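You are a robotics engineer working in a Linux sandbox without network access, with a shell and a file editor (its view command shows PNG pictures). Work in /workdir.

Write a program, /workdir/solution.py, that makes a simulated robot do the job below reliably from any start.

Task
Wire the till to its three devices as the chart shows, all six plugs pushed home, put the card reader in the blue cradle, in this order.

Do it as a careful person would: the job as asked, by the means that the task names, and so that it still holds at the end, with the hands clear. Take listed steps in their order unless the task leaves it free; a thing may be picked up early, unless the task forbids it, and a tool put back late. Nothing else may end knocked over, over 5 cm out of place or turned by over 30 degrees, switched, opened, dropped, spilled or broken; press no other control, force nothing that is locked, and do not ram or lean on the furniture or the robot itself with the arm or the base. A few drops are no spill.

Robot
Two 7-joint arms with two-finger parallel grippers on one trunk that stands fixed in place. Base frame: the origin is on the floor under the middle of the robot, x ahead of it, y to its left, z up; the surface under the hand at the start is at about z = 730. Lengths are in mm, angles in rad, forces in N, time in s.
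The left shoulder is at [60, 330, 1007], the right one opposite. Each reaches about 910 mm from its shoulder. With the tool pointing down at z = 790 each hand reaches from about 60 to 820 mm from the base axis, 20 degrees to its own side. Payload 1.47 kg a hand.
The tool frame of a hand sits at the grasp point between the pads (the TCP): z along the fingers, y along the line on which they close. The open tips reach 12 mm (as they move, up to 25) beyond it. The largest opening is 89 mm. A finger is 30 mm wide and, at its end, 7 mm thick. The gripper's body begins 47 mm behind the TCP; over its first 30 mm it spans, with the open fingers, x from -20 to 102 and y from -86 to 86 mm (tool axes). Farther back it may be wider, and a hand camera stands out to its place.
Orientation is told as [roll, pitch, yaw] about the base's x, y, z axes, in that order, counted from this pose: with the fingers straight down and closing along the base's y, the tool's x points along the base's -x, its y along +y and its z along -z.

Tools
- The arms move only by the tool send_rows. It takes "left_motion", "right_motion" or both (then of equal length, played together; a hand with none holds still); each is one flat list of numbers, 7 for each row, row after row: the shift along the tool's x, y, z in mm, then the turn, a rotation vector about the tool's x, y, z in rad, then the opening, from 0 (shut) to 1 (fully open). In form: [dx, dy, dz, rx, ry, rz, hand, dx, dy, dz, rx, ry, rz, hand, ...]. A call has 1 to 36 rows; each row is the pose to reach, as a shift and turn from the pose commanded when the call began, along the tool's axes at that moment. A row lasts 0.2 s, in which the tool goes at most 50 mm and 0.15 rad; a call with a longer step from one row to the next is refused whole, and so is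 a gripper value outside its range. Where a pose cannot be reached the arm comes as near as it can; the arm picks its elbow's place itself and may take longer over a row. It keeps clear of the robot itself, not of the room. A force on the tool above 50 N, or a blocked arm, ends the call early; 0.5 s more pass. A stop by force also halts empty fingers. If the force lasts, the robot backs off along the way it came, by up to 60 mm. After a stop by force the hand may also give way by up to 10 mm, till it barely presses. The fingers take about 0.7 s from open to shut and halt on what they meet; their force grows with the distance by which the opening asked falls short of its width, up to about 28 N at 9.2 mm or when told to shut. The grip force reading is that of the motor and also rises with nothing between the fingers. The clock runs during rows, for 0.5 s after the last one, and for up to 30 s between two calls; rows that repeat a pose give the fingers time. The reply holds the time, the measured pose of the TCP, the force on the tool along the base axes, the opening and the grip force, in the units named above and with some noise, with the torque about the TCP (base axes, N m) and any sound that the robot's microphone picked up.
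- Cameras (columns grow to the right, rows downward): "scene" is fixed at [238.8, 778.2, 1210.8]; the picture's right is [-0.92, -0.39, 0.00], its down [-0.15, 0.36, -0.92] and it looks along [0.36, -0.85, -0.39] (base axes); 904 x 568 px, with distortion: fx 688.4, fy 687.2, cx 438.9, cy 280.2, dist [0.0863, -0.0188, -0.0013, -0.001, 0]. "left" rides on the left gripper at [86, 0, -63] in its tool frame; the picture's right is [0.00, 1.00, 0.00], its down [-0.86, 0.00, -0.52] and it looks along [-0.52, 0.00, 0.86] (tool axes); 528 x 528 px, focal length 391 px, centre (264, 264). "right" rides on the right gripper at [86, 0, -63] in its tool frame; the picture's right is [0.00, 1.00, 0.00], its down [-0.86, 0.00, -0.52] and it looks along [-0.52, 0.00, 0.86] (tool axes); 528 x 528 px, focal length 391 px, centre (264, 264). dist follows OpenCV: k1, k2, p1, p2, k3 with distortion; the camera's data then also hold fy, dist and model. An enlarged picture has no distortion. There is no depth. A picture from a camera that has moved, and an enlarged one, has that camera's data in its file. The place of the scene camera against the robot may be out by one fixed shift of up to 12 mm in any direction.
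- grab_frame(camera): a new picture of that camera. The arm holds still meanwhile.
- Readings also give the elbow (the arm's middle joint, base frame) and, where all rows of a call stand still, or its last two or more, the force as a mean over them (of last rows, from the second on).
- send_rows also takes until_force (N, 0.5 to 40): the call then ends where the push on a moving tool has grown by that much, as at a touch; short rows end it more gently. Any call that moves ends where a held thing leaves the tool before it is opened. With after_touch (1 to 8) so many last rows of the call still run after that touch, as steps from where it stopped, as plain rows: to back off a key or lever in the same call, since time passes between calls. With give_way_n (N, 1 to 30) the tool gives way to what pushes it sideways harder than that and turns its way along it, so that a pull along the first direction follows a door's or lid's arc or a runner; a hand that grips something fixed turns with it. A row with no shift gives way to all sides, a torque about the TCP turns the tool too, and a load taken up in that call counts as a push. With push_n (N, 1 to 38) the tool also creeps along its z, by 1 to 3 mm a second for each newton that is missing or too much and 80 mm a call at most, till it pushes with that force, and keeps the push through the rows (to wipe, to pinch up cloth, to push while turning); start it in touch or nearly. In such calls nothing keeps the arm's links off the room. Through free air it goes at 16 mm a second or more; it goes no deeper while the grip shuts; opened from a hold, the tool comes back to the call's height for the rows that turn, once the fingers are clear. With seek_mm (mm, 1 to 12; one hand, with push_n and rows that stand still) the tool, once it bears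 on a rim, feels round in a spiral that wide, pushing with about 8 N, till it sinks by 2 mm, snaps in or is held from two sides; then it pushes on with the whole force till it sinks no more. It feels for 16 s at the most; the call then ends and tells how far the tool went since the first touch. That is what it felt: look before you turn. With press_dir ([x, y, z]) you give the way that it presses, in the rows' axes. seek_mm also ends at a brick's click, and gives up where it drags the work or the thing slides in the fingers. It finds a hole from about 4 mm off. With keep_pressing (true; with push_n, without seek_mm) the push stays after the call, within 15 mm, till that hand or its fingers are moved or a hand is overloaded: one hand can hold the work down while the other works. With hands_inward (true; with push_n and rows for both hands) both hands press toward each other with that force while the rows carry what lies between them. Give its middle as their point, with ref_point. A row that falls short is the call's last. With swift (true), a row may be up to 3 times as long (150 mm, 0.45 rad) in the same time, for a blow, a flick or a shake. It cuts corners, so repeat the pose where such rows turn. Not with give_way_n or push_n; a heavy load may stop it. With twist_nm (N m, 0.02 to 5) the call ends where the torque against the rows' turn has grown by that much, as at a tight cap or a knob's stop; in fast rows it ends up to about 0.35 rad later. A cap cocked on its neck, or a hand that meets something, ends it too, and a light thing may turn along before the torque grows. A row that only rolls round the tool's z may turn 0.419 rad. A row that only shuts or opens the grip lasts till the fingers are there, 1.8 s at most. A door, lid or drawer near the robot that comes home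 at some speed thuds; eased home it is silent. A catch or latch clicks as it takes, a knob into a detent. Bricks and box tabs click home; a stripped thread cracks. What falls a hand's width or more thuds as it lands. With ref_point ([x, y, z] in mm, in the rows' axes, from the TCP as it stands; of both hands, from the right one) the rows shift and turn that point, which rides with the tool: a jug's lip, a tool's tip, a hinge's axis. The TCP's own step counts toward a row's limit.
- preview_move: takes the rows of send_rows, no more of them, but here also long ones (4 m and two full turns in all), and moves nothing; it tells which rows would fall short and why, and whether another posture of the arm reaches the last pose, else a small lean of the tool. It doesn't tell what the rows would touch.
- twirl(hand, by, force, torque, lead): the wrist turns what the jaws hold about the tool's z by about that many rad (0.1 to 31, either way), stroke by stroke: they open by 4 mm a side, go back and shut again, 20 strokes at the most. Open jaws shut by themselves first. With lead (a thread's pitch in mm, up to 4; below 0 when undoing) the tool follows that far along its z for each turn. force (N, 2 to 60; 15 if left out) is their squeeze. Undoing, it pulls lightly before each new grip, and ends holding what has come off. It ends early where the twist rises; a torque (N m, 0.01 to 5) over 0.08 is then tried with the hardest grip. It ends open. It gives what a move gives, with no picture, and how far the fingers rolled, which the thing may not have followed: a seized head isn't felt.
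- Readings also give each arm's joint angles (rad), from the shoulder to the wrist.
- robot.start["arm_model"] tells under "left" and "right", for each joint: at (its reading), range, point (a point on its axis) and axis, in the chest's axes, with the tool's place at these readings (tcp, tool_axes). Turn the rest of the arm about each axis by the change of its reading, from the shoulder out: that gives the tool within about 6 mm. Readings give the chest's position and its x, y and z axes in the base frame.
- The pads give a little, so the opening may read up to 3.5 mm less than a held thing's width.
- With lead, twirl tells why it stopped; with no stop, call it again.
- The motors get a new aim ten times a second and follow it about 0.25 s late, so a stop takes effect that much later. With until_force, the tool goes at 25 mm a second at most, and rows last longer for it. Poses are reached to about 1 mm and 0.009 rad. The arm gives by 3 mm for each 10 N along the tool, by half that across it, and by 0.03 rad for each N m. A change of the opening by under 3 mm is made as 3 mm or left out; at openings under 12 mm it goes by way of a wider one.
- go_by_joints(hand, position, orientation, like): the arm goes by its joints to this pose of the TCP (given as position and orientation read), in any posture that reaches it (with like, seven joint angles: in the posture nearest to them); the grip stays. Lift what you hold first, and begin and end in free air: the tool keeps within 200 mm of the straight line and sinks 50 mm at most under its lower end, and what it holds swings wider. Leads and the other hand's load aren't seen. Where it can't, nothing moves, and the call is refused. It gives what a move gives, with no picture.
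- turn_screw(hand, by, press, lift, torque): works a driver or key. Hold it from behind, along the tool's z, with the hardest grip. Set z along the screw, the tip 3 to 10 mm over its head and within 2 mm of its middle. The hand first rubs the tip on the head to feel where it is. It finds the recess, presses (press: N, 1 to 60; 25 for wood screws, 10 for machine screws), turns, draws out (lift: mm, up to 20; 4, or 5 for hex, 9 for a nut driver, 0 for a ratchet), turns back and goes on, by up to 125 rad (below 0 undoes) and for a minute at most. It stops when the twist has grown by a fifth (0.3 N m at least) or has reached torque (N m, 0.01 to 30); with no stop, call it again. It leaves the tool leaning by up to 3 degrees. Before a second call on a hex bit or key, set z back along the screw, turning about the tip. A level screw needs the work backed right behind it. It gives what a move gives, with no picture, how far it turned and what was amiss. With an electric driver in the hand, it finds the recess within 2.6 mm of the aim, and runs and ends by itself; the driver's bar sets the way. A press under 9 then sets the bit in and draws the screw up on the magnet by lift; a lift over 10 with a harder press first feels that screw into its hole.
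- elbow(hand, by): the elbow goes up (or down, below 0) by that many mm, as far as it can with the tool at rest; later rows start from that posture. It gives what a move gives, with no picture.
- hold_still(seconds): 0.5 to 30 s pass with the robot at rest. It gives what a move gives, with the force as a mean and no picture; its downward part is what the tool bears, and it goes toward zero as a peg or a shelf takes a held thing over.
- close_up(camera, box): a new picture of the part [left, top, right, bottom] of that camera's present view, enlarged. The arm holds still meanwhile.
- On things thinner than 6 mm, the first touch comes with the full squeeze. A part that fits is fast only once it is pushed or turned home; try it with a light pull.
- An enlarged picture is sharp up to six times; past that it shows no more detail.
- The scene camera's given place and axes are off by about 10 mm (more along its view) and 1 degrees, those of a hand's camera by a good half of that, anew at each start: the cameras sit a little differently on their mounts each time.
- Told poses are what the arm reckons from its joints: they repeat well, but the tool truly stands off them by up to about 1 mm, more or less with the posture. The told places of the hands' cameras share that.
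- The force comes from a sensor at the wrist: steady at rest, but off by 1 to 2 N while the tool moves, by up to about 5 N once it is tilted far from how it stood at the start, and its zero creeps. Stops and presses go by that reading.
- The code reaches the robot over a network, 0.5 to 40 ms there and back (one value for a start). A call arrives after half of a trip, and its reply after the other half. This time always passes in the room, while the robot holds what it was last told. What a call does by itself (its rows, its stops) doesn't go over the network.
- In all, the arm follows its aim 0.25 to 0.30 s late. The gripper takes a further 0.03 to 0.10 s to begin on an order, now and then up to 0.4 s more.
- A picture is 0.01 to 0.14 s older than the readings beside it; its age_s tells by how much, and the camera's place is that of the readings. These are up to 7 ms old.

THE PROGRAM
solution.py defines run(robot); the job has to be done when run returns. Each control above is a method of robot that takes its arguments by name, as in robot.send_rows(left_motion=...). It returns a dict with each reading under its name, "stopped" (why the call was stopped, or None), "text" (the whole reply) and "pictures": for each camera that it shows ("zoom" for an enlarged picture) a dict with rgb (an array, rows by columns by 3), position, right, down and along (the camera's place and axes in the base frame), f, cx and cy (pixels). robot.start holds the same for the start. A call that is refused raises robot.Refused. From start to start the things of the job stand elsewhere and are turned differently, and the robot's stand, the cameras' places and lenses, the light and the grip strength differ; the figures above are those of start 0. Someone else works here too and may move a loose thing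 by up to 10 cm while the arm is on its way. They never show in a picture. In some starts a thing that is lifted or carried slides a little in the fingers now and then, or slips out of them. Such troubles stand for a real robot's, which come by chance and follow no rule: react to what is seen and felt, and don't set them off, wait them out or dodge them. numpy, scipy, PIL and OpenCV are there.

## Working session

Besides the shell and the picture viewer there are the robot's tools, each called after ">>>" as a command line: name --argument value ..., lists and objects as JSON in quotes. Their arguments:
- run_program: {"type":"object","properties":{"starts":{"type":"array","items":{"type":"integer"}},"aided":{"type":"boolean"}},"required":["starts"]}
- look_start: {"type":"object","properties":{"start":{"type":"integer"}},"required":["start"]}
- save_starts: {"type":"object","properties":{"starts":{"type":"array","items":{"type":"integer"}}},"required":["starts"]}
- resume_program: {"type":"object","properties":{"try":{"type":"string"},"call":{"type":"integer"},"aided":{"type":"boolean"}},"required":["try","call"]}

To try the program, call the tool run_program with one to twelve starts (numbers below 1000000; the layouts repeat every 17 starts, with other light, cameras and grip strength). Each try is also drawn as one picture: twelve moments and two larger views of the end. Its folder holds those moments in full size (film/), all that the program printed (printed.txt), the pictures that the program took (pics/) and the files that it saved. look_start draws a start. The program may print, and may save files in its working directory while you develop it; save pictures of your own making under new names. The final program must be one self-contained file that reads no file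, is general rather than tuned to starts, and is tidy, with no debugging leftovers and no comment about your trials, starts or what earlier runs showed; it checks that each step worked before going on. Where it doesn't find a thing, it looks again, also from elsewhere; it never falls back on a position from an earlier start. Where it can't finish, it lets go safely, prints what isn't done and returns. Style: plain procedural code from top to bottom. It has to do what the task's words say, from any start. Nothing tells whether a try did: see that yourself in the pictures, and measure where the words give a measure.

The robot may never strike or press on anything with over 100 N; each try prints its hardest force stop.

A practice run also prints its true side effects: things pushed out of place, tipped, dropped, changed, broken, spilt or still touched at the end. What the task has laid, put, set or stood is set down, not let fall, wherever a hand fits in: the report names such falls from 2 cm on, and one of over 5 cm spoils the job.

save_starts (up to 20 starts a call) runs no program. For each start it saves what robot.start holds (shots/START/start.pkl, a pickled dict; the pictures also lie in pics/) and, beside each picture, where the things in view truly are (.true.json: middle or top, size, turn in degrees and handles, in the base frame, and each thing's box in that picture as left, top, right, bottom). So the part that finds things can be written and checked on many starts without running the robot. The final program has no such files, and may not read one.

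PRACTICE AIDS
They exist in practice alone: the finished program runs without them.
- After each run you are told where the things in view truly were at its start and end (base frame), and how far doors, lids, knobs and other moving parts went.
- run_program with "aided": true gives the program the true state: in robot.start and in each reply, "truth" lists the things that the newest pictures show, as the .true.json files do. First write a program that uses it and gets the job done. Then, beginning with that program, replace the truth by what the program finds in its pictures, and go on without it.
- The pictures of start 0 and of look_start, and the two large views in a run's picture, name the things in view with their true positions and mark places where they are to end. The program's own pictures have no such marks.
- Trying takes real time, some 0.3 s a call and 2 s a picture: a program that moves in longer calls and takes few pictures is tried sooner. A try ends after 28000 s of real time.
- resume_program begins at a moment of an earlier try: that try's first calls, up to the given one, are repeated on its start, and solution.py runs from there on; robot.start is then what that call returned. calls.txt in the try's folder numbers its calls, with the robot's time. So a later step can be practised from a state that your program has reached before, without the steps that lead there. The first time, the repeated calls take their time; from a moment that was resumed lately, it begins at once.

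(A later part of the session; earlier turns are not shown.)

```bash
cd /workdir && wc -l src/*.py && cat build.sh && cat src/a_head.py src/b_arms.py src/c_camera.py
```

```text
  109 src/a_head.py
  139 src/b_arms.py
  116 src/c_camera.py
  123 src/d_sockets.py
  202 src/e_things.py
  209 src/f_scene.py
   95 src/g_a_grips.py
  184 src/g_b_order.py
   96 src/g_c_plugs.py
   87 src/g_d_reader.py
  418 src/h_do.py
   47 src/y_debug.py
 1825 total
#!/bin/bash
cd /workdir
if [ "$1" = final ]; then cat src/[a-h]_*.py | grep -v '#D$' > solution.py; else cat src/[a-y]_*.py > solution.py; fi
python -c "import ast;ast.parse(open('solution.py').read())" && wc -l solution.py
"""Wire the till to its printer, cradle and scanner, then lay the card reader in the cradle.

Lengths are in mm, angles in rad, forces in N. A pose is a pair (position, axes), with the
axes as the columns of a matrix. Plugs and the reader have x along their length and z up.
"""
import functools
import itertools
import random

import cv2
import numpy as np
from scipy import ndimage, sparse, special
from scipy.optimize import least_squares
from scipy.spatial.transform import Rotation

# The leads as the chart shows them: the device each one serves, its plugs and its sockets.
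LEADS = {
    "blue": {"device": "printer", "width": 19.0, "tip": 9.0, "cable": 347.0, "hole": (13.1, 5.6), "corner": 0.1},
    "red": {"device": "cradle", "width": 15.0, "tip": 10.0, "cable": 347.0, "hole": (6.5, 6.5), "corner": 3.25},
    "yellow": {"device": "scanner", "width": 19.0, "tip": 13.0, "cable": 381.0, "hole": (13.1, 9.0), "corner": 0.1},
}
PLUG_LENGTH, PLUG_HEIGHT, PLUG_ROUNDING, SLEEVE_LENGTH, CABLE_HEIGHT = 30.0, 15.0, 3.3, 10.0, 4.0
# The devices stand in a row with their sockets toward the robot: mm to the left of the till's middle socket.
SOCKET_ROW = {("blue", "printer"): 290.0, ("blue", "till"): 75.0, ("red", "till"): 0.0,
              ("yellow", "till"): -75.0, ("red", "cradle"): -215.0, ("yellow", "scanner"): -345.0}
SOCKETS = [socket for colour in LEADS for socket in SOCKET_ROW if socket[0] == colour]
SOCKET_HEIGHT, SOCKET_RIM = 24.0, 0.75
READER_SIZE = np.array([118.0, 56.0, 28.0])
# The room the devices take, from the table under the till's middle socket: depth, left, height (from, to).
DEVICE_BOXES = [
    (0, 200, -112, 112, 0, 49), (33, 200, -108, 108, 0, 133),                                   # till
    (0, 150, 235, 345, 0, 49), (28, 150, 237, 343, 0, 130),                                     # printer
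    (0, 22, -258, -172, 0, 50), (0, 165, -257, -173, 0, 38), (154, 165, -257, -173, 0, 43),     # cradle
    (0, 92, -384, -306, 0, 47), (31, 97, -379, -311, 0, 141),                                   # scanner
]
# The goods at both ends of the free stretch of counter, and the chart behind it.
BORDER_BOXES = [(-200, 60, -800, -543, 0, 45), (-150, 0, -800, -576, 0, 115),
                (-270, 200, 590, 800, 0, 70), (190, 330, -230, 260, 0, 270)]
FREE_STRETCH = np.array([[-262.0, -545.0], [130.0, 590.0]])
POCKET = np.array([88.0, 0.0, 6.0])  # the floor of the cradle's pocket, from its socket

X, Y, Z = np.eye(3)
TOOL_DOWN = np.diag([-1.0, 1.0, -1.0])
SIDE = {"left": 1, "right": -1}
FULL_OPENING = 89.0
TRAVEL_HEIGHT = 225.0
MOST_STRAIN = 1.0
HOVER = 90.0
CARRY_FORCE, PUSH_FORCE = 5.5, 31.0
MAP_STEP = 2.0
CAMERA_PLACE = np.array([86.2, 0.0, -63.3])
CAMERA_AXES = np.array([[0, 1, 0], [-0.8556, 0, -0.5177], [-0.5177, 0, 0.8556]]).T
# Straight pieces of one open finger's outline in the tool frame; the other is its mirror image.
FINGER_EDGES = np.array([
    [[9.0, 44.4, 10.85], [-10.0, 44.4, 10.85]],
    [[-14.32, 44.4, 6.0], [-14.32, 44.4, -14.0]],
    [[15.4, 51.6, 10.0], [15.4, 51.6, 0.0]],
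    [[15.4, 47.0, 11.0], [15.4, 49.5, 11.0]],
])

state = {}


# ---------------------------------------------------------------- geometry

def turned(yaw, pitch=0.0, roll=0.0):
    return Rotation.from_euler("xyz", [roll, pitch, yaw]).as_matrix()


def tool_axes(yaw, lean=0.0):
    """Fingers down, closing across the heading `yaw`, their tips leaning ahead by `lean`."""
    return turned(yaw, -lean) @ TOOL_DOWN


def heading(direction):
    return float(np.arctan2(direction[1], direction[0]))


def unit(vectors):
    return vectors / (np.linalg.norm(vectors, axis=-1, keepdims=True) + 1e-9)


def compose(outer, inner):
    return outer[0] + outer[1] @ inner[0], outer[1] @ inner[1]


def inverse(pose):
    return -pose[1].T @ pose[0], pose[1].T


def shifted(pose, shift):
    return pose[0] + shift, pose[1]


def nudged(pose, step):
    """The pose after a shift and a turn along its own axes."""
    return compose(pose, (step[:3], cv2.Rodrigues(step[3:6])[0]))


def angle_between(axes, other):
    return float(np.linalg.norm(cv2.Rodrigues(axes.T @ other)[0]))


def box_distance(points, half, rounding=0.0):
    """Signed distance of points from a rounded box about the origin."""
    outside = np.abs(points) - half + rounding
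    return np.linalg.norm(np.maximum(outside, 0), axis=-1) + np.minimum(outside.max(axis=-1), 0) - rounding


# ---------------------------------------------------------------- arms

def act(control, **arguments):
    state["reply"] = getattr(state["robot"], control)(**arguments)
    state["heard"] += "".join(line for line in state["reply"]["text"].splitlines() if line.startswith("heard"))
    trace(control, arguments)  #D
    return state["reply"]


def tool_pose(hand):
    roll, pitch, yaw = state["reply"][hand + "_orientation"]
    return np.array(state["reply"][hand + "_position"], float), turned(yaw, pitch, roll) @ TOOL_DOWN


def grip_width(hand):
    return state["reply"][hand + "_gripper_width"]


def joint_angles(hand):
    return np.array(state["reply"][hand + "_joint angles"], float)


def arm_chain(hand, joints):
    """The tool's pose, and each joint's place and axis, at these joint angles."""
    start = state["robot"].start
    model = start["arm_model"][hand]
    place, axes = np.array(start["chest position"], float), np.array(start["chest axes"], float).T
    points, directions = [], []
    for point, axis, angle in zip(np.array(model["point"]), np.array(model["axis"]), joints - model["at"]):
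        points.append(place + axes @ point)
        directions.append(axes @ axis)
        axes = axes @ cv2.Rodrigues(axis * angle)[0]
        place = points[-1] - axes @ point
    return (place + axes @ model["tcp"], axes @ np.array(model["tool_axes"]).T), np.array(points), np.array(directions)


def solve_arm(hand, pose, wrist):
    """Joint angles for a tool pose with the last joint near `wrist`, and how strained that posture is."""
    model = state["robot"].start["arm_model"][hand]
    low, high = np.array(model["range"]).T
    azimuth = heading(pose[0] - model["point"][0])
    roll = np.pi + SIDE[hand] * (heading(np.cross(pose[1][:, 1], Z)) - azimuth)
    roll += 2 * np.pi * np.round((wrist - roll) / (2 * np.pi))
    joints = np.clip([-SIDE[hand] * azimuth, 0.4, 0.0, 1.8, 0.0, 1.3, roll], low, high)
    for _ in range(40):
        reached, points, directions = arm_chain(hand, joints)
        error = np.r_[pose[0] - reached[0], 300 * cv2.Rodrigues(pose[1] @ reached[1].T)[0].ravel()]
        slope = np.r_[np.cross(directions, reached[0] - points).T, 300 * directions.T]
        cramp = joints - np.clip(joints, low + 0.4, high - 0.4)
        strain = np.r_[0.5 * joints[2], 3 * cramp]
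        easing = np.r_[0.5 * np.eye(7)[[2]], 3 * np.diag(cramp != 0), 0.5 * np.eye(7)]
        step = np.linalg.lstsq(np.r_[slope / 10, easing], np.r_[error / 10, -strain, np.zeros(7)], rcond=None)[0]
        joints = np.clip(joints + step / max(1.0, np.abs(step).max() / 0.4), low, high)
        if np.abs(step).max() < 0.004:
            break
    stretch = 2.5 * max(1.05 - joints[3], 0.0)
    return joints, np.linalg.norm(strain) + stretch if np.linalg.norm(error) < 2 else np.inf


def path_strain(hand, poses, wrist):
    """The posture at the first pose and the worst strain along the poses."""
    first, worst = None, 0.0
    for pose in poses:
        joints, strain = solve_arm(hand, pose, wrist)
        first, worst, wrist = joints if first is None else first, max(worst, strain), joints[6]
        if worst > MOST_STRAIN:
            return first, np.inf
    return first, worst


def row_to(hand, pose):
    shift, axes = compose(inverse(tool_pose(hand)), pose)
    return np.r_[shift, cv2.Rodrigues(axes)[0].ravel()]


def move(hand, pose, opening=None, step=45.0, rest=0, **options):
    """A straight move of the tool, with the fingers going to `opening`; tells whether it got there."""
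    if opening is not None:
        state["opening"][hand] = opening
    whole = row_to(hand, pose)
    count = int(np.clip(np.ceil(max(np.linalg.norm(whole[:3]) / step, np.linalg.norm(whole[3:]) / 0.12)), 1, 36 - rest))
    shares = [(row + 1) / count for row in range(count)] + [1.0] * rest
    rows = [float(value) for share in shares for value in (*(whole * share), state["opening"][hand] / FULL_OPENING)]
    reply = act("send_rows", **{hand + "_motion": rows}, **options)
    place, axes = tool_pose(hand)
    return not reply["stopped"] and np.linalg.norm(place - pose[0]) < 4 and angle_between(axes, pose[1]) < 0.04


def set_fingers(hand, opening):
    state["opening"][hand] = opening
    act("send_rows", **{hand + "_motion": [0.0] * 6 + [opening / FULL_OPENING]})
    return grip_width(hand)


def overhead(pose):
    """The pose raised, and drawn back, to where the hand is over everything on the counter."""
    rise = max(state["table"] + TRAVEL_HEIGHT - pose[0][2], 0.0)
    return shifted(pose, np.array([-0.5 * rise, 0.0, rise]))


def swing(hand, pose, wrist=None):
    """Bring an empty hand to a pose from above, by its joints."""
    if tool_pose(hand)[0][2] < state["table"] + TRAVEL_HEIGHT - 10:
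        move(hand, overhead(tool_pose(hand)))
    above, now = overhead(pose), joint_angles(hand)[6]
    postures = [solve_arm(hand, above, side) for side in ((-2.5, 2.5) if wrist is None else (wrist,))]
    joints = min(postures, key=lambda posture: posture[1] + 0.1 * abs(posture[0][6] - now))[0]
    orientation = Rotation.from_matrix(above[1] @ TOOL_DOWN).as_euler("xyz")
    for detour in (False, True):
        try:
            if detour:
                move(hand, (resting_place(hand), tool_pose(hand)[1]))
            act("go_by_joints", hand=hand, position=above[0].tolist(), orientation=orientation.tolist(), like=joints.tolist())
            break
        except state["robot"].Refused as refusal:
            print('refused', hand, above[0].round(), refusal)  #D
            if detour:
                return False
    return move(hand, pose)


def resting_place(hand):
    return np.array([320.0, SIDE[hand] * 520.0, 1060.0])


def rest(hand):
    """Take a hand out of the way, without unwinding its wrist."""
    if np.linalg.norm(tool_pose(hand)[0] - resting_place(hand)) > 20:
        wrist = np.sign(joint_angles(hand)[6])
        swing(hand, (resting_place(hand), tool_axes(SIDE[hand] * (0.63 - 0.4 * wrist))), 2.5 * wrist)


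def travel(hand, pose, wrist=None):
    """Bring an empty hand to a pose, fingers wide open, with the other hand out of its way."""
    rest("left" if hand == "right" else "right")
    state["busy"], state["opening"][hand] = hand, FULL_OPENING
    return swing(hand, pose, wrist)


# ---------------------------------------------------------------- cameras

def mounted(pose, fix):
    """A camera's told pose with its mounting error (mm, mrad) taken out."""
    return nudged(pose, np.r_[fix[:3], fix[3:6] / 1000])


def as_view(hand, picture):
    left, _, right = np.linalg.svd(np.array([picture["right"], picture["down"], picture["along"]]).T)
    rgb = picture["rgb"].astype(np.float32)
    return {"hand": hand, "rgb": rgb, "grey": rgb.mean(axis=2), "redness": rgb[..., 0] - rgb[..., 1],
            "f": picture["f"], "centre": np.array([picture["cx"], picture["cy"]]) - 0.5,
            "told": (np.array(picture["position"], float), left @ right)}


def look(hand, spot=None, size=None):
    """A picture from a hand at rest; with `spot`, an enlarged one of `size` mm round that point."""
    act("hold_still", seconds=0.5)
    if spot is None:
        return as_view(hand, state["robot"].grab_frame(camera=hand)["pictures"][hand])
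    lens = state["lens"][hand]
    pose = mounted(compose(tool_pose(hand), (CAMERA_PLACE, CAMERA_AXES)), state["camera_fix"][hand])
    limit = min(lens["rgb"].shape[:2])
    half = min(lens["f"] * size / 2 / np.linalg.norm(spot - pose[0]), limit / 2)
    middle = np.clip(pixels(lens, spot, pose), half, limit - half)
    box = np.round(np.r_[middle - half, middle + half]).clip(0, limit).tolist()
    return as_view(hand, state["robot"].close_up(camera=hand, box=box)["pictures"]["zoom"])


def looking_at(target, distance, elevation, yaw):
    """The tool pose whose camera looks down at a point."""
    axes = tool_axes(yaw, np.arctan2(CAMERA_AXES[2, 2], -CAMERA_AXES[0, 2]) - elevation)
    return target - axes @ (distance * CAMERA_AXES[:, 2] + CAMERA_PLACE), axes


def camera_pose(view):
    return mounted(view["told"], state["camera_fix"][view["hand"]])


def pixels(view, points, pose=None):
    place, axes = pose or camera_pose(view)
    local = (points - place) @ axes
    return view["centre"] + view["f"] * local[..., :2] / np.maximum(local[..., 2:], 1.0)


def rays(view, spots):
    flat = (spots - view["centre"]) / view["f"]
    return unit(np.concatenate([flat, np.ones_like(flat[..., :1])], axis=-1) @ camera_pose(view)[1].T)


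def along_sight(view, point, height):
    """The shift along the camera's line of sight that takes a point to this height."""
    sight = point - camera_pose(view)[0]
    return sight * (height - point[2]) / sight[2]


def sample(image, spots):
    spots = spots.astype(np.float32)
    return cv2.remap(image, spots[..., 0], spots[..., 1], cv2.INTER_LINEAR)


def in_picture(view, spots, margin=2):
    return np.all((spots >= margin) & (spots < np.array(view["rgb"].shape[1::-1]) - 1 - margin), axis=-1)


def finger_outline(view, fix):
    """Ends and outward normals of the fingers' edges in the picture."""
    pose = mounted((CAMERA_PLACE, CAMERA_AXES), fix)
    ends = pixels(view, np.concatenate([FINGER_EDGES, FINGER_EDGES * [1, -1, 1]]), pose)
    inner = pixels(view, np.repeat([[3.0, 46.0, 0.0], [3.0, -46.0, 0.0]], len(FINGER_EDGES), axis=0), pose)
    normals = unit(ends[:, 1] - ends[:, 0])[:, ::-1] * [1, -1]
    return ends, normals * np.sign(np.sum(normals * (ends.mean(axis=1) - inner), axis=1))[:, None]


def rough_mounting(view, backdrop):
    """The camera's shift that puts the fingers' outline between dark and bright."""
    def contrast(fix):
        ends, normals = finger_outline(view, fix)
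        outside, inside = (sample(backdrop, np.clip(ends + side * normals[:, None], 0, len(backdrop) - 1)) for side in (7, -7))
        return np.log((outside + 20) / (inside + 20)).sum()

    shifts = itertools.product(np.arange(-16.0, 17, 2), np.arange(-16.0, 17, 2), np.arange(-24.0, 25, 3))
    return max((np.r_[shift, np.zeros(4)] for shift in shifts), key=contrast)


def calibrate_camera(views):
    """Mounting error of a hand camera from where the open fingers stand in its pictures, or None."""
    brightest = np.sort([view["grey"] for view in views], axis=0)[-2:].mean(axis=0)
    brightest = cv2.GaussianBlur(brightest, (0, 0), 0.7)
    fix = rough_mounting(views[0], cv2.GaussianBlur(brightest, (0, 0), 3.0))
    for reach in (16, 10, 6, 5):
        ends, normals = finger_outline(views[0], fix)
        steps = np.arange(-reach, reach, 0.25)
        found = []
        for edge, ((start, end), normal) in enumerate(zip(ends, normals)):
            lines = np.linspace(start, end, int(np.linalg.norm(end - start) / 2) + 2)[:, None] + steps[:, None] * normal
            profiles = sample(brightest, np.clip(lines, 0, len(brightest) - 1))
            slopes = ndimage.gaussian_filter1d(profiles, 2.5, axis=1, order=1)
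            peaks = np.argmax(slopes / (ndimage.minimum_filter1d(profiles, 17, axis=1) + 15), axis=1)
            for line, slope, peak in zip(lines, slopes, peaks):
                if slope[peak] > 0.5 and 10 < peak < len(steps) - 11 and in_picture(views[0], line[peak], 4):
                    weights = np.maximum(slope[peak - 10:peak + 11] - 0.3 * slope[peak], 0)
                    found.append([edge, *(weights @ line[peak - 10:peak + 11] / weights.sum())])
        if len(found) < 30:
            return None
        edges, spots = np.array(found)[:, 0].astype(int), np.array(found)[:, 1:]

        def misfit(trial):
            ends, normals = finger_outline(views[0], trial)
            across = np.sum((spots - ends[edges, 0]) * normals[edges], axis=1) - trial[6]
            return np.r_[across, trial / [4, 4, 8, 8, 8, 8, 0.2] * reach / 25]

        fix = least_squares(misfit, fix, loss="soft_l1", f_scale=reach / 25).x
    return fix[:6] if np.sum(np.abs(misfit(fix)) < 0.5) > 90 and np.abs(fix).max() < 45 else None
```

```bash
cd /workdir && cat src/e_things.py
```

```text
# ---------------------------------------------------------------- plugs, cables and the reader

def table_grid(low, high, step, height):
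    """Points on a level plane; rows run along x, columns along y."""
    xs, ys = np.arange(low[0], high[0], step), np.arange(low[1], high[1], step)
    return np.stack(np.broadcast_arrays(xs[:, None], ys[None, :], state["table"] + height), axis=-1)


def balanced(view):
    """Red, green and blue of a picture as shares of the table's own colour."""
    if "balanced" not in view:
        view["balanced"] = cv2.GaussianBlur(view["rgb"], (0, 0), 0.6) / state["wood"][view["hand"]]
    return np.moveaxis(view["balanced"], 2, 0)


def tint(view, colour):
    """How much of a lead's colour each pixel holds, and which pixels have that colour."""
    red, green, blue = balanced(view)
    if colour == "yellow":
        return green - blue, (green - blue > 0.3 * green + 0.04) & (green > 0.72 * red)
    if colour == "red":
        return red - green, (red - green > 0.3 * red + 0.03) & (blue < 0.85 * red)
    return blue - 1.25 * red, blue - 2.3 * red > 0.08


def plug_distance(colour, local):
    """Signed distance from a plug's body with its sleeve and the start of its cable."""
    body = box_distance(local, np.array([PLUG_LENGTH, LEADS[colour]["width"], PLUG_HEIGHT]) / 2, PLUG_ROUNDING)
    behind, off_axis = -local[..., 0] - PLUG_LENGTH / 2, np.hypot(local[..., 1], local[..., 2])
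    sleeve = np.maximum(off_axis - 4.1 + 0.12 * behind, np.maximum(-behind, behind - SLEEVE_LENGTH))
    cable = np.maximum(off_axis - 2.0, np.maximum(-behind, behind - 2 * SLEEVE_LENGTH))
    return np.minimum(body, np.minimum(sleeve, cable))


def passing(colour, pose, origin, directions):
    """How far each ray passes from the plug's surface, and at which point in the plug's own frame."""
    origin, directions = (origin - pose[0]) @ pose[1], directions @ pose[1]
    nearest = (np.array([-5.0, 0, 0]) - origin) @ directions.T
    points = origin + (nearest[:, None] + np.arange(-24.0, 25.0))[..., None] * directions[:, None]
    distances = plug_distance(colour, points)
    return distances.min(axis=1), points[np.arange(len(points)), distances.argmin(axis=1)]


def colour_edges(view, colour, middle):
    """Outline, to a part of a pixel, of what has a lead's colour near this point."""
    strength, mask = tint(view, colour)
    per_mm = view["f"] / np.linalg.norm(middle - camera_pose(view)[0])
    near = np.hypot(*(np.indices(mask.shape) - pixels(view, middle)[::-1, None, None])) < 20 * per_mm
    if not (mask & near).any():
        return None
    full = np.percentile(strength[mask & near], 70)
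    mask = (strength > 0.4 * full) & cv2.dilate(mask.astype(np.uint8), np.ones((7, 7))).astype(bool)
    outlines = cv2.findContours(mask.astype(np.uint8), cv2.RETR_LIST, cv2.CHAIN_APPROX_NONE)[0]
    spots = np.concatenate([outline[:, 0] for outline in outlines if len(outline) > 15] + [np.zeros((0, 2), int)])
    spots = spots[(np.linalg.norm(spots - pixels(view, middle), axis=1) < 40 * per_mm) & in_picture(view, spots, 5)]
    spots = spots[::len(spots) // 400 + 1]
    if len(spots) < 20:
        return None
    smooth = cv2.GaussianBlur(mask.astype(np.float32), (0, 0), 1.5)
    inward = unit(np.stack(np.gradient(smooth)[::-1], axis=-1)[spots[:, 1], spots[:, 0]])
    steps = np.linspace(-1, 1, 17) * np.clip(0.7 * per_mm, 2.0, 4.0)
    rise = np.gradient(sample(strength.astype(np.float32), spots[:, None] + steps[:, None] * inward[:, None]), axis=1)
    weights = np.maximum(rise - 0.4 * rise.max(axis=1, keepdims=True), 0) + 1e-9
    sharp = rise.sum(axis=1) > 0.4 * full
    return (spots + (weights @ steps / weights.sum(axis=1))[:, None] * inward)[sharp] if sharp.sum() > 20 else None


def fit_plug(view, colour, guess, spread, flanks=True):
    """A plug's pose from its outline, and the share of the outline that was seen.

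    The columns of `spread` are the shifts and turns, in the plug's axes, by which the guess may be out.
    The flanks are left out where the fingers shade them.
    """
    spots = colour_edges(view, colour, guess[0])
    if spots is None:
        return guess, 0.0
    origin, directions = camera_pose(view)[0], rays(view, spots)
    pixel = np.linalg.norm(guess[0] - origin) / view["f"]
    fine = 0.1 + 0.35 * pixel
    step = np.zeros(6)
    for gate in (6.0, 3.0, 0.5 + 2 * fine):
        gap, local = passing(colour, nudged(guess, spread @ step), origin, directions)
        used = (np.abs(gap) < gate) & (local[:, 0] > -PLUG_LENGTH / 2 - SLEEVE_LENGTH - 1)
        used &= flanks | (np.abs(local[:, 1]) < LEADS[colour]["width"] / 2 - PLUG_ROUNDING)
        if used.sum() < 15:
            return guess, 0.0
        weight = np.sqrt(30 / used.sum()) / fine

        def misfit(trial):
            gaps = passing(colour, nudged(guess, spread @ trial), origin, directions[used])[0]
            return np.r_[weight * gaps / (1 + (3 * gaps / gate) ** 2) ** 0.25, trial]

        step = least_squares(misfit, step, xtol=1e-3, ftol=1e-3, max_nfev=20).x
    pose = nudged(guess, spread @ step)
    gap, local = passing(colour, pose, origin, directions)
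    on_body = spots[(np.abs(gap) < 2.5 * fine) & (local[:, 0] > -PLUG_LENGTH / 2)] - pixels(view, pose[0])
    sectors = np.floor(np.arctan2(on_body[:, 1], on_body[:, 0]) / np.pi * 10)
    return pose, len(np.unique(sectors)) / 20


def aim_plug(view, colour, middle):
    """The way a plug lying near this point points: its sleeve and cable are behind it, nothing is ahead."""
    half = LEADS[colour]["width"] / 2
    inside = [(x, y, 1) for x in (-12, 0, 12) for y in (2.5 - half, half - 2.5)] + [(x, 0, 2) for x in (-19, -23, -27, -31)]
    outside = [(x, y, -1) for x in (-10, 0, 10) for y in (-half - 6, half + 6)] + [(25, y, -1) for y in (-5, 0, 5)]
    probes = np.array(inside + outside + [(-26, -9, -1), (-26, 9, -1)], float)
    mask = cv2.GaussianBlur(tint(view, colour)[1].astype(np.float32), (0, 0), 0.7)
    poses = [(middle + [dx, dy, 0], axes) for axes in map(turned, np.radians(np.arange(-180, 180, 10)))
             for dx in (-4, -2, 0, 2, 4) for dy in (-4, -2, 0, 2, 4)]
    points = np.array([place + (probes * [1, 1, 0]) @ axes.T for place, axes in poses])
    scores = sample(mask, pixels(view, points)) @ probes[:, 2]
    return poses[scores.argmax()], scores.max() / probes[:, 2].clip(0).sum()


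def hidden(view, points, boxes, margin):
    """Which points lie in or behind one of the boxes, as the camera sees them."""
    covered = np.zeros(view["rgb"].shape[:2], np.uint8)
    for pose, half in boxes:
        corners = pose[0] + (np.array(list(itertools.product((-1, 1), repeat=3))) * (half + margin)) @ pose[1].T
        cv2.fillConvexPoly(covered, cv2.convexHull(np.clip(pixels(view, corners), -9999, 9999).astype(np.int32)), 1)
    return sample(covered, pixels(view, points)) > 0


def find_plugs(view, colour, low, high, covers):
    """All plugs of a colour that lie on this part of the table, the plainest first."""
    grid = table_grid(low, high, 1.0, PLUG_HEIGHT / 2)
    mask = (sample(tint(view, colour)[1].astype(np.float32), pixels(view, grid)) > 0.5) & ~hidden(view, grid, covers, 1.0)
    depth = cv2.distanceTransform(cv2.morphologyEx(mask.astype(np.uint8), cv2.MORPH_CLOSE, np.ones((7, 7))), cv2.DIST_L2, 5)
    cores, count = ndimage.label(depth > 5.0)
    found = []
    for label in range(1, count + 1):
        core = cores == label
        if 15 < core.sum() < 1200:
            guess, shape = aim_plug(view, colour, grid[core].mean(axis=0))
            if shape > 0.4:
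                pose, seen = fit_plug(view, colour, guess, np.diag([4, 4, 1.0, 0.03, 0.05, 0.25]))
                if seen > 0.4 and shape + seen > 1.1:
                    found.append({"colour": colour, "pose": pose, "score": shape + seen})
    return sorted(found, key=lambda plug: -plug["score"])


@functools.cache
def reader_zones(step):
    """The screen, the white keys and the coloured keys: what to look at, a grid on the reader's top and its pattern."""
    top = np.stack(np.meshgrid(np.arange(-55, 56, step), np.arange(-25.5, 26, step), READER_SIZE[2] / 2, indexing="ij"), axis=-1)[:, :, 0]

    def field(x, y, half=(5.5, 7.1)):
        return 200 * special.ndtr(-box_distance(top[..., :2] - [x, y], np.array(half), 2.0) / 0.6)

    white = sum(field(x, y) - 0.4 * field(x, y, (3.5, 2.5)) for x in (1.5, -10.9, -23.3, -35.7) for y in (-15.8, 0.0, 15.8))
    coloured = field(-48.1, 15.8) + 0.25 * field(-48.1, 0.0) - 0.6 * field(-48.1, -15.8)
    along = top[:, 0, 0]
    zones = [("grey", along > 9, field(31.8, 0.0, (18.6, 22.8))), ("grey", (along > -42) & (along < 9), white), ("redness", along < -38, coloured)]
    return [(layer, top[rows], pattern[rows]) for layer, rows, pattern in zones]


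def reader_misfits(view, poses, step, blur):
    """For each zone, how what is seen at each pose differs from the pattern, apart from contrast and an even glare."""
    places, axes = (np.array(part) for part in zip(*poses))
    misfits = []
    for layer, grid, pattern in reader_zones(step):
        points = grid.reshape(-1, 3)
        spots = pixels(view, places[:, None] + points @ axes.transpose(0, 2, 1))
        seen = ndimage.map_coordinates(view[layer], spots.transpose(2, 0, 1)[::-1], order=1, mode="nearest", output=float)
        both = np.r_[seen.reshape(-1, *pattern.shape), pattern[None]]
        both = ndimage.gaussian_filter(both, (0, blur / step, blur / step)).reshape(len(both), -1)
        glare = np.linalg.qr(points)[0]
        both -= both @ glare @ glare.T
        both /= np.sqrt(np.sum(both ** 2 + 4, axis=1, keepdims=True))
        misfits.append(both[:-1] - both[-1])
    return misfits


def fit_reader(view, guesses, spread):
    """The reader's pose, refined from the best of some guesses that may be out by `spread`; or None."""
    rough = sum(np.sum(misfit ** 2, axis=1) for misfit in reader_misfits(view, guesses, 3.0, 1.5))
    for guess in (guesses[number] for number in np.argsort(rough)[:4] if rough[number] < 3.0):
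        step = np.zeros(6)
        for blur in (2.0, 0.8):
            def misfit(trial):
                return np.r_[np.hstack(reader_misfits(view, [nudged(guess, trial * spread)], 1.0, blur))[0], 0.03 * trial]

            step = least_squares(misfit, step, xtol=1e-3, ftol=1e-4, max_nfev=20).x
        pose = nudged(guess, step * spread)
        print('  reader', pose[0].round(1), round(heading(pose[1][:, 0]), 2), pose[1][:2, 2].round(2), round(rough.min(), 2), [round(float(np.sum(zone ** 2)), 2) for zone in reader_misfits(view, [pose], 1.0, 0.8)])  #D
        if all(np.sum(zone ** 2) < 0.65 for zone in reader_misfits(view, [pose], 1.0, 0.8)):
            return pose
    return None


def find_reader(view):
    """The reader lying face up on the counter or on something there, traced from its green key; or None."""
    red, green, blue = balanced(view)
    _, _, sizes, middles = cv2.connectedComponentsWithStats(((green > 1.6 * red) & (green > blue)).astype(np.uint8))
    camera, guesses = camera_pose(view)[0], []
    for area, ray in zip(sizes[1:, cv2.CC_STAT_AREA], rays(view, middles[1:])):
        for height in READER_SIZE[2] + np.arange(0.0, 70.0, 10.0):
            distance = (state["table"] + height - camera[2]) / ray[2]
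            if distance > 0 and 30 < area * (distance / view["f"]) ** 2 / -ray[2] < 400:
                turns = [turned(yaw, pitch) for yaw in np.radians(np.arange(0, 360, 5)) for pitch in (0.0, -0.25, 0.25)]
                guesses += [(camera + distance * ray - axes @ [-48.1, -15.8, READER_SIZE[2] / 2], axes) for axes in turns]
    return fit_reader(view, guesses, np.array([4, 4, 5, 0.1, 0.1, 0.1])) if guesses else None
```

```bash
cd /workdir && cat src/f_scene.py src/g_a_grips.py
```

```text
# ---------------------------------------------------------------- what lies where

def fixed_boxes(extents):
    extents = np.array(extents, float)
    return [((state["origin"] + (low + high) / 2, np.eye(3)), (high - low) / 2) for low, high in zip(extents[:, ::2], extents[:, 1::2])]


def plug_box(colour, pose):
    half = np.array([PLUG_LENGTH + SLEEVE_LENGTH + LEADS[colour]["tip"], LEADS[colour]["width"], PLUG_HEIGHT]) / 2
    return shifted(pose, pose[1][:, 0] * (LEADS[colour]["tip"] - SLEEVE_LENGTH) / 2), half


def seated_pose(socket):
    return state["sockets"][socket] - PLUG_LENGTH / 2 * X, np.eye(3)


def loose_boxes(scene, but=None):
    things = scene["plugs"] + ([scene["reader"]] if scene["reader"] else [])
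    return [thing["box"] for thing in things if thing is not but]


def obstacles(scene, but=None):
    seated = [plug_box(socket[0], seated_pose(socket)) for socket in state["seated"] if socket != (but or {}).get("socket")]
    return fixed_boxes(DEVICE_BOXES + BORDER_BOXES) + seated + loose_boxes(scene, but)


def distance_to(points, boxes):
    return min([box_distance((points - pose[0]) @ pose[1], half).min() for pose, half in boxes] + [1000.0])


def patch(pose, along, across, step=2.0):
    """Points of a rectangle in a thing's own level plane."""
    xs, ys = (np.linspace(*ends, int(abs(ends[1] - ends[0]) / step) + 2) for ends in (along, across))
    return pose[0] + np.stack(np.meshgrid(xs, ys, 0.0), axis=-1).reshape(-1, 3) @ pose[1].T


def map_cells(points):
    return np.round((points[..., :2] - state["origin"][:2] - FREE_STRETCH[0]) / MAP_STEP).astype(int)


def on_map(layer, points):
    cells = map_cells(points)
    inside = np.all((cells >= 0) & (cells < layer.shape), axis=-1)
    cells = np.clip(cells, 0, np.array(layer.shape) - 1)
    return layer[cells[..., 0], cells[..., 1]] * inside


def rear(pose):
    return pose[0] - (PLUG_LENGTH / 2 + SLEEVE_LENGTH) * pose[1][:, 0]


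def free_sockets(colour):
    return [socket for socket in SOCKETS if socket[0] == colour and socket not in state["seated"]]


def top_view(y, back=170.0, yaw=0.0):
    """A picture from above the counter, at this place along the row."""
    place = state["origin"] + [-back, y, 320.0]
    place[0] = min(place[0], 540.0)
    hand = state["busy"] if abs(place[1]) < 40 else "left" if place[1] > 0 else "right"
    travel(hand, (place, tool_axes(yaw)))
    view = look(hand)
    if hand not in state["wood"]:
        bare = table_grid(place[:2] - [60, 150], place[:2] + [120, 150], 4.0, 0.0)
        state["wood"][hand] = np.median(sample(view["rgb"], pixels(view, bare)).reshape(-1, 3), axis=0)
    return view


def plug_in_socket(view, socket):
    """The pose of the plug that sticks in a socket, or None."""
    home = seated_pose(socket)
    pose, seen = fit_plug(view, socket[0], shifted(home, -X), np.diag([3.0, 1.0, 0.7, 0.03, 0.03, 0.03]))
    offset = pose[0] - home[0]
    print('  seated?', socket, offset.round(2), cv2.Rodrigues(pose[1])[0].ravel().round(3), seen) if seen else 0  #D
    return pose if seen > 0.45 and np.all(np.abs(offset) < [9, 4, 4]) and angle_between(pose[1], home[1]) < 0.25 else None


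def note_socket(hand, socket):
    """Look closely at a socket, and note whether it holds a plug and whether that is home."""
    home = seated_pose(socket)[0]
    pose = plug_in_socket(look(hand, home, 80.0), socket)
    state["ajar"].pop(socket, None)
    if pose is None:
        state["seated"].discard(socket)
        state["snapped"].discard(socket)
    else:
        state["seated"].add(socket)
        if pose[0][0] < home[0] - 4:
            state["snapped"].discard(socket)
        if socket not in state["snapped"]:
            state["ajar"][socket] = np.r_[pose[0][0], home[1:]], np.eye(3)
    return socket in state["seated"] and socket not in state["ajar"]


def inspect(sockets):
    for socket in sorted(sockets, key=lambda socket: SIDE[state["busy"]] * -SOCKET_ROW[socket]):
        home = seated_pose(socket)[0]
        hand = "left" if home[1] > 0 else "right"
        travel(hand, looking_at(home, 270, 0.9, 0.0))
        note_socket(hand, socket)


def trace_cable(ease, start, ends):
    """The way from a point to the farthest of `ends` that keeps best to the easy cells of the map, in steps of 1 mm."""
    toll, columns = 1 / ease.ravel(), ease.shape[1]
    steps = {1: 1.0, columns - 1: np.sqrt(2), columns: 1.0, columns + 1: np.sqrt(2)}
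    graph = sparse.diags([(toll[:-step] + toll[step:]) * length for step, length in steps.items()], list(steps))
    first, lasts = (np.ravel_multi_index(map_cells(points).T, ease.shape, mode="clip") for points in (start, np.array(ends)))
    tolls, before = sparse.csgraph.dijkstra(graph, directed=False, indices=first, return_predecessors=True)
    way = [lasts[tolls[lasts].argmax()]]
    while way[-1] != first:
        way.append(before[way[-1]])
    points = ndimage.gaussian_filter1d(np.c_[np.unravel_index(way[::-1], ease.shape)] * MAP_STEP, 1.5, axis=0, mode="nearest")
    run = np.r_[0, np.cumsum(np.linalg.norm(np.diff(points, axis=0), axis=1))]
    points = np.stack([np.interp(np.arange(0, run[-1] + 1, 1.0), run, axis) for axis in points.T], axis=1)
    return state["origin"] + np.c_[points + FREE_STRETCH[0], np.full(len(points), 2.0)]


def unseen_plug(colour, mate, cable, ease):
    """A stand-in for a plug that was not made out, where the cable from its mate goes out of sight; or None."""
    pieces = ndimage.label(ndimage.binary_dilation(cable, iterations=5))[0]
    piece = cable & (pieces == on_map(pieces, rear(mate)))
    if piece.sum() < 100:
        return None
    course = trace_cable(ease, rear(mate), table_grid(*(state["origin"][:2] + FREE_STRETCH), MAP_STEP, 0.0)[piece])
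    if len(course) < 80:
        return None
    pose = np.r_[course[-1, :2], state["table"] + PLUG_HEIGHT / 2], turned(heading(course[-1] - course[-40]))
    return {"colour": colour, "pose": pose, "box": plug_box(colour, pose), "view": None, "score": 0.0}


def read_things(views, covers):
    """The reader and the loose plugs, each plug from the picture that shows it best."""
    low, high = state["origin"][:2] + FREE_STRETCH
    pose = None if state["stowed"] else find_reader(views, low - [0, 40], high + [30, 0], (0.0, 16.0, 32.0))
    scene = {"plugs": [], "reader": pose and {"pose": pose, "box": (pose, READER_SIZE / 2)}}
    covers = covers + loose_boxes(scene)
    for colour in LEADS:
        found = [dict(plug, view=view) for view in views for plug in find_plugs(view, colour, low, high, covers)]
        kept = []
        for plug in sorted(found, key=lambda plug: abs(plug["pose"][0][1] - plug["view"]["told"][0][1]) / 1000 - plug["score"]):
            if len(kept) < len(free_sockets(colour)) and all(np.linalg.norm(plug["pose"][0] - other["pose"][0]) > 14 for other in kept):
                kept.append(dict(plug, box=plug_box(colour, plug["pose"])))
        scene["plugs"] += kept
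    scene["missing"] = len(scene["plugs"]) + len(state["seated"]) < len(SOCKETS)
    return scene


def read_lead(scene, colour, shown, ease):
    """Give a lead's left plug the left socket, follow its cable and note what lies across it."""
    plugs = [plug for plug in scene["plugs"] if plug["colour"] == colour]
    ends = {socket: seated_pose(socket) for socket in state["seated"] if socket[0] == colour}
    known = list(ends.values()) + [plug["pose"] for plug in plugs]
    stand_in = unseen_plug(colour, known[0], shown[colour] > 0.5, ease) if len(known) == 1 else None
    if stand_in:
        plugs.append(stand_in)
        scene["plugs"].append(stand_in)
    for plug, socket in zip(sorted(plugs, key=lambda plug: -plug["pose"][0][1]), free_sockets(colour)):
        plug["socket"], plug["covered"], ends[socket] = socket, False, plug["pose"]
    scene["ends"] |= ends
    if len(ends) < 2:
        return
    left, right = (rear(ends[socket]) for socket in SOCKETS if socket in ends)
    course = scene["courses"][colour] = trace_cable(ease, left, [right])
    for other in set(LEADS) - {colour}:
        scene["covering"][colour, other] = np.sum(on_map(shown[other] - shown[colour], course).clip(0))
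        for plug in filter(lambda plug: plug["view"], plugs):
            axis = pixels(plug["view"], plug["pose"][0] + np.arange(-27, 21)[None, :, None] * plug["pose"][1][:, 0])
            if sample(tint(plug["view"], other)[1].astype(np.float32), axis).sum() > 2:
                plug["covered"] = True
                scene["covering"][colour, other] += 20


def read_scene(views):
    """The loose things, a map of the cables, each cable's course and which lies under which."""
    covers = obstacles({"plugs": [], "reader": None})
    scene = read_things(views, covers) | {"ends": {}, "courses": {}, "covering": {}}
    grid = table_grid(*(state["origin"][:2] + FREE_STRETCH), MAP_STEP, 2.0)
    nearest = np.argmin([np.abs(grid[..., 1] - view["told"][0][1]) + 1e4 * ~in_picture(view, pixels(view, grid)) for view in views], axis=0)

    def mapped(layer):
        return sum(layer(view) * (nearest == number) for number, view in enumerate(views))

    covered = mapped(lambda view: hidden(view, grid, covers + ([scene["reader"]["box"]] if scene["reader"] else []), 2.0)) > 0
    shown = {colour: mapped(lambda view: sample(tint(view, colour)[1].astype(np.float32), pixels(view, grid))) * ~covered for colour in LEADS}
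    coloured = sum(shown.values()) > 0.3
    scene["cables"] = coloured & (mapped(lambda view: hidden(view, grid, loose_boxes(scene), 2.0)) == 0)
    for colour in LEADS:
        ease = 0.03 + ndimage.gaussian_filter(shown[colour], 0.7) + 0.1 * (covered | coloured)
        ease[0] += 0.2
        read_lead(scene, colour, shown, ease)
    return scene


def survey():
    """Look the counter over from above, and from more places while something is missing."""
    places = [-330.0, -125.0, 260.0]
    views = [top_view(y) for y in (places if state["busy"] == "right" else places[::-1])]
    inspect([socket for socket in SOCKETS if (socket in state["seated"]) == (plug_in_socket(
        min(views, key=lambda view: abs(view["told"][0][1] - state["sockets"][socket][1])), socket) is None)])
    scene = read_scene(views)
    for extra in ([(-440.0, 150.0), (-280.0, 130.0), (-145.0, 130.0)], [(30.0, 200.0), (175.0, 130.0), (420.0, 170.0)]):
        if scene["missing"] or not (scene["reader"] or state["stowed"]):
            views += [top_view(*place) for place in extra]
            scene = read_scene(views)
    show_scene(scene, views)  #D
    return scene


# ---------------------------------------------------------------- grips

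def finger_reach(opening):
    """How far the fingertips stand beyond the TCP."""
    return np.interp(opening, [0, 18, 31, 58, 89], [24.1, 24.9, 24.6, 21.3, 12.0])


def gripper_points(opening):
    """Points on the fingers, the gripper's body and its camera, in the tool frame."""
    tip, inner = finger_reach(opening), opening / 2
    sections = [(-15, 15, inner + 7, tip), (-15, 15, inner + 7, tip - 9), (-15, 15, inner + 14, tip - 11),
                (-15, 15, inner + 15, tip - 23), (-17, 17, inner + 20, tip - 35), (-20, 20, inner + 27, tip - 47),
                (-20, 20, 53 + 0.37 * opening, -37 - 0.29 * opening), (-28, 28, 53 + 0.37 * opening, -80), (-37, 37, 50, -137),
                (-57, -34, 17, -73), (-57, -34, 17, -115), (40, 102, 45, -62), (40, 115, 45, -95)]
    points = [(x, y, z) for low, high, half, z in sections for x in np.linspace(low, high, 5) for y in (-half, half)]
    points += [(x, y, z) for low, high, half, z in sections[6:] for x in (low, high) for y in (-half / 2, 0, half / 2)]
    return np.array(points + [(x, y, tip) for x in (-15, 0, 15) for y in (-inner, inner)])


def clearance(poses, opening, boxes):
    points = gripper_points(opening)
    return distance_to(np.concatenate([place + points @ axes.T for place, axes in poses]), boxes)


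def backed(tool, distance):
    return shifted(tool, -distance * tool[1][:, 2])


def level(pose):
    return pose[0], turned(heading(pose[1][:, 0]))


def grip_pose(pose, width, along, height, lean, flip):
    """The tool pose with the shut fingertips `height` over the table, on a thing at this pose."""
    axes = tool_axes(heading(pose[1][:, 0]) + flip * np.pi, lean)
    tips = pose[0] + along * level(pose)[1][:, 0]
    tips[2] = state["table"] + height + 15 * np.sin(lean)
    return tips - finger_reach(width) * axes[:, 2], axes


def on_cable(scene, tool, width, opening):
    """Whether a cable lies where the fingers come down and shut."""
    tips = level((tool[0] + finger_reach(opening) * tool[1][:, 2], tool[1]))
    sides = [patch(tips, (-17, 17), (side * (width / 2 + 4), side * (opening / 2 + 9))) for side in (-1, 1)]
    return on_map(scene["cables"], np.concatenate(sides)).sum() > 2


def grips(scene, thing, pose, width, openings, styles):
    """Ways for either hand to take hold at a pose without touching anything else, the easiest first.

    A style is (shift along the thing, the tips' height, lean of the tool, whether it faces backward, its cost).
    """
    found, boxes = [], obstacles(scene, thing)
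    for along, height, lean, flip, cost in styles:
        tool = grip_pose(pose, width, along, height, lean, flip)
        way_in = [backed(tool, distance) for distance in (0, 12, 25, 45, HOVER)]
        rooms = [(clearance(way_in, opening, boxes), opening) for opening in openings
                 if height > CABLE_HEIGHT or not on_cable(scene, tool, width, opening)]
        room, opening = max(rooms, key=lambda pair: min(pair[0], 4.0) + 0.01 * pair[1], default=(0.0, None))
        if room < 1.0:
            continue
        for hand, wrist in itertools.product(SIDE, (-2.5, 2.5)):
            joints, strain = path_strain(hand, [overhead(way_in[-1]), way_in[-1], tool], wrist)
            if strain < MOST_STRAIN:
                found.append({"hand": hand, "wrist": joints[6], "tool": tool, "hold": compose(inverse(tool), level(pose)),
                              "width": width, "opening": opening, "style": (along, height, lean, flip), "strain": strain,
                              "cost": cost + 0.3 * max(6.0 - room, 0) + setbacks(pose[0], hand) + 0.05 * (hand != state["busy"])})
    return sorted(found, key=lambda grip: grip["cost"] + grip["strain"])


def setbacks(place, hand):
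    """What earlier failures near this place add to the cost of trying there again."""
    return sum(1.0 + (hand == then) for spot, then in state["setbacks"] if np.linalg.norm(spot - place) < 15)


def holding(grip, pose):
    """The tool pose that puts the held thing at this pose."""
    return compose(pose, inverse(grip["hold"]))


def carry_cost(grip, poses, boxes):
    """The cost of a grip that also has to bring its thing through these poses."""
    tools = [holding(grip, pose) for pose in poses]
    room = clearance(tools + [backed(tools[-1], 40)], grip["width"] + 14, boxes)
    if room < 1.0:
        return np.inf
    return grip["cost"] + 0.3 * max(5.0 - room, 0) + max(grip["strain"], path_strain(grip["hand"], tools, grip["wrist"])[1])


def cheapest(grips, poses, boxes):
    """The plan with the best of these grips for bringing a thing through the poses, or None."""
    plans = [{"grip": grip, "cost": carry_cost(grip, poses, boxes)} for grip in grips]
    return min((plan for plan in plans if np.isfinite(plan["cost"])), key=lambda plan: plan["cost"], default=None)
```

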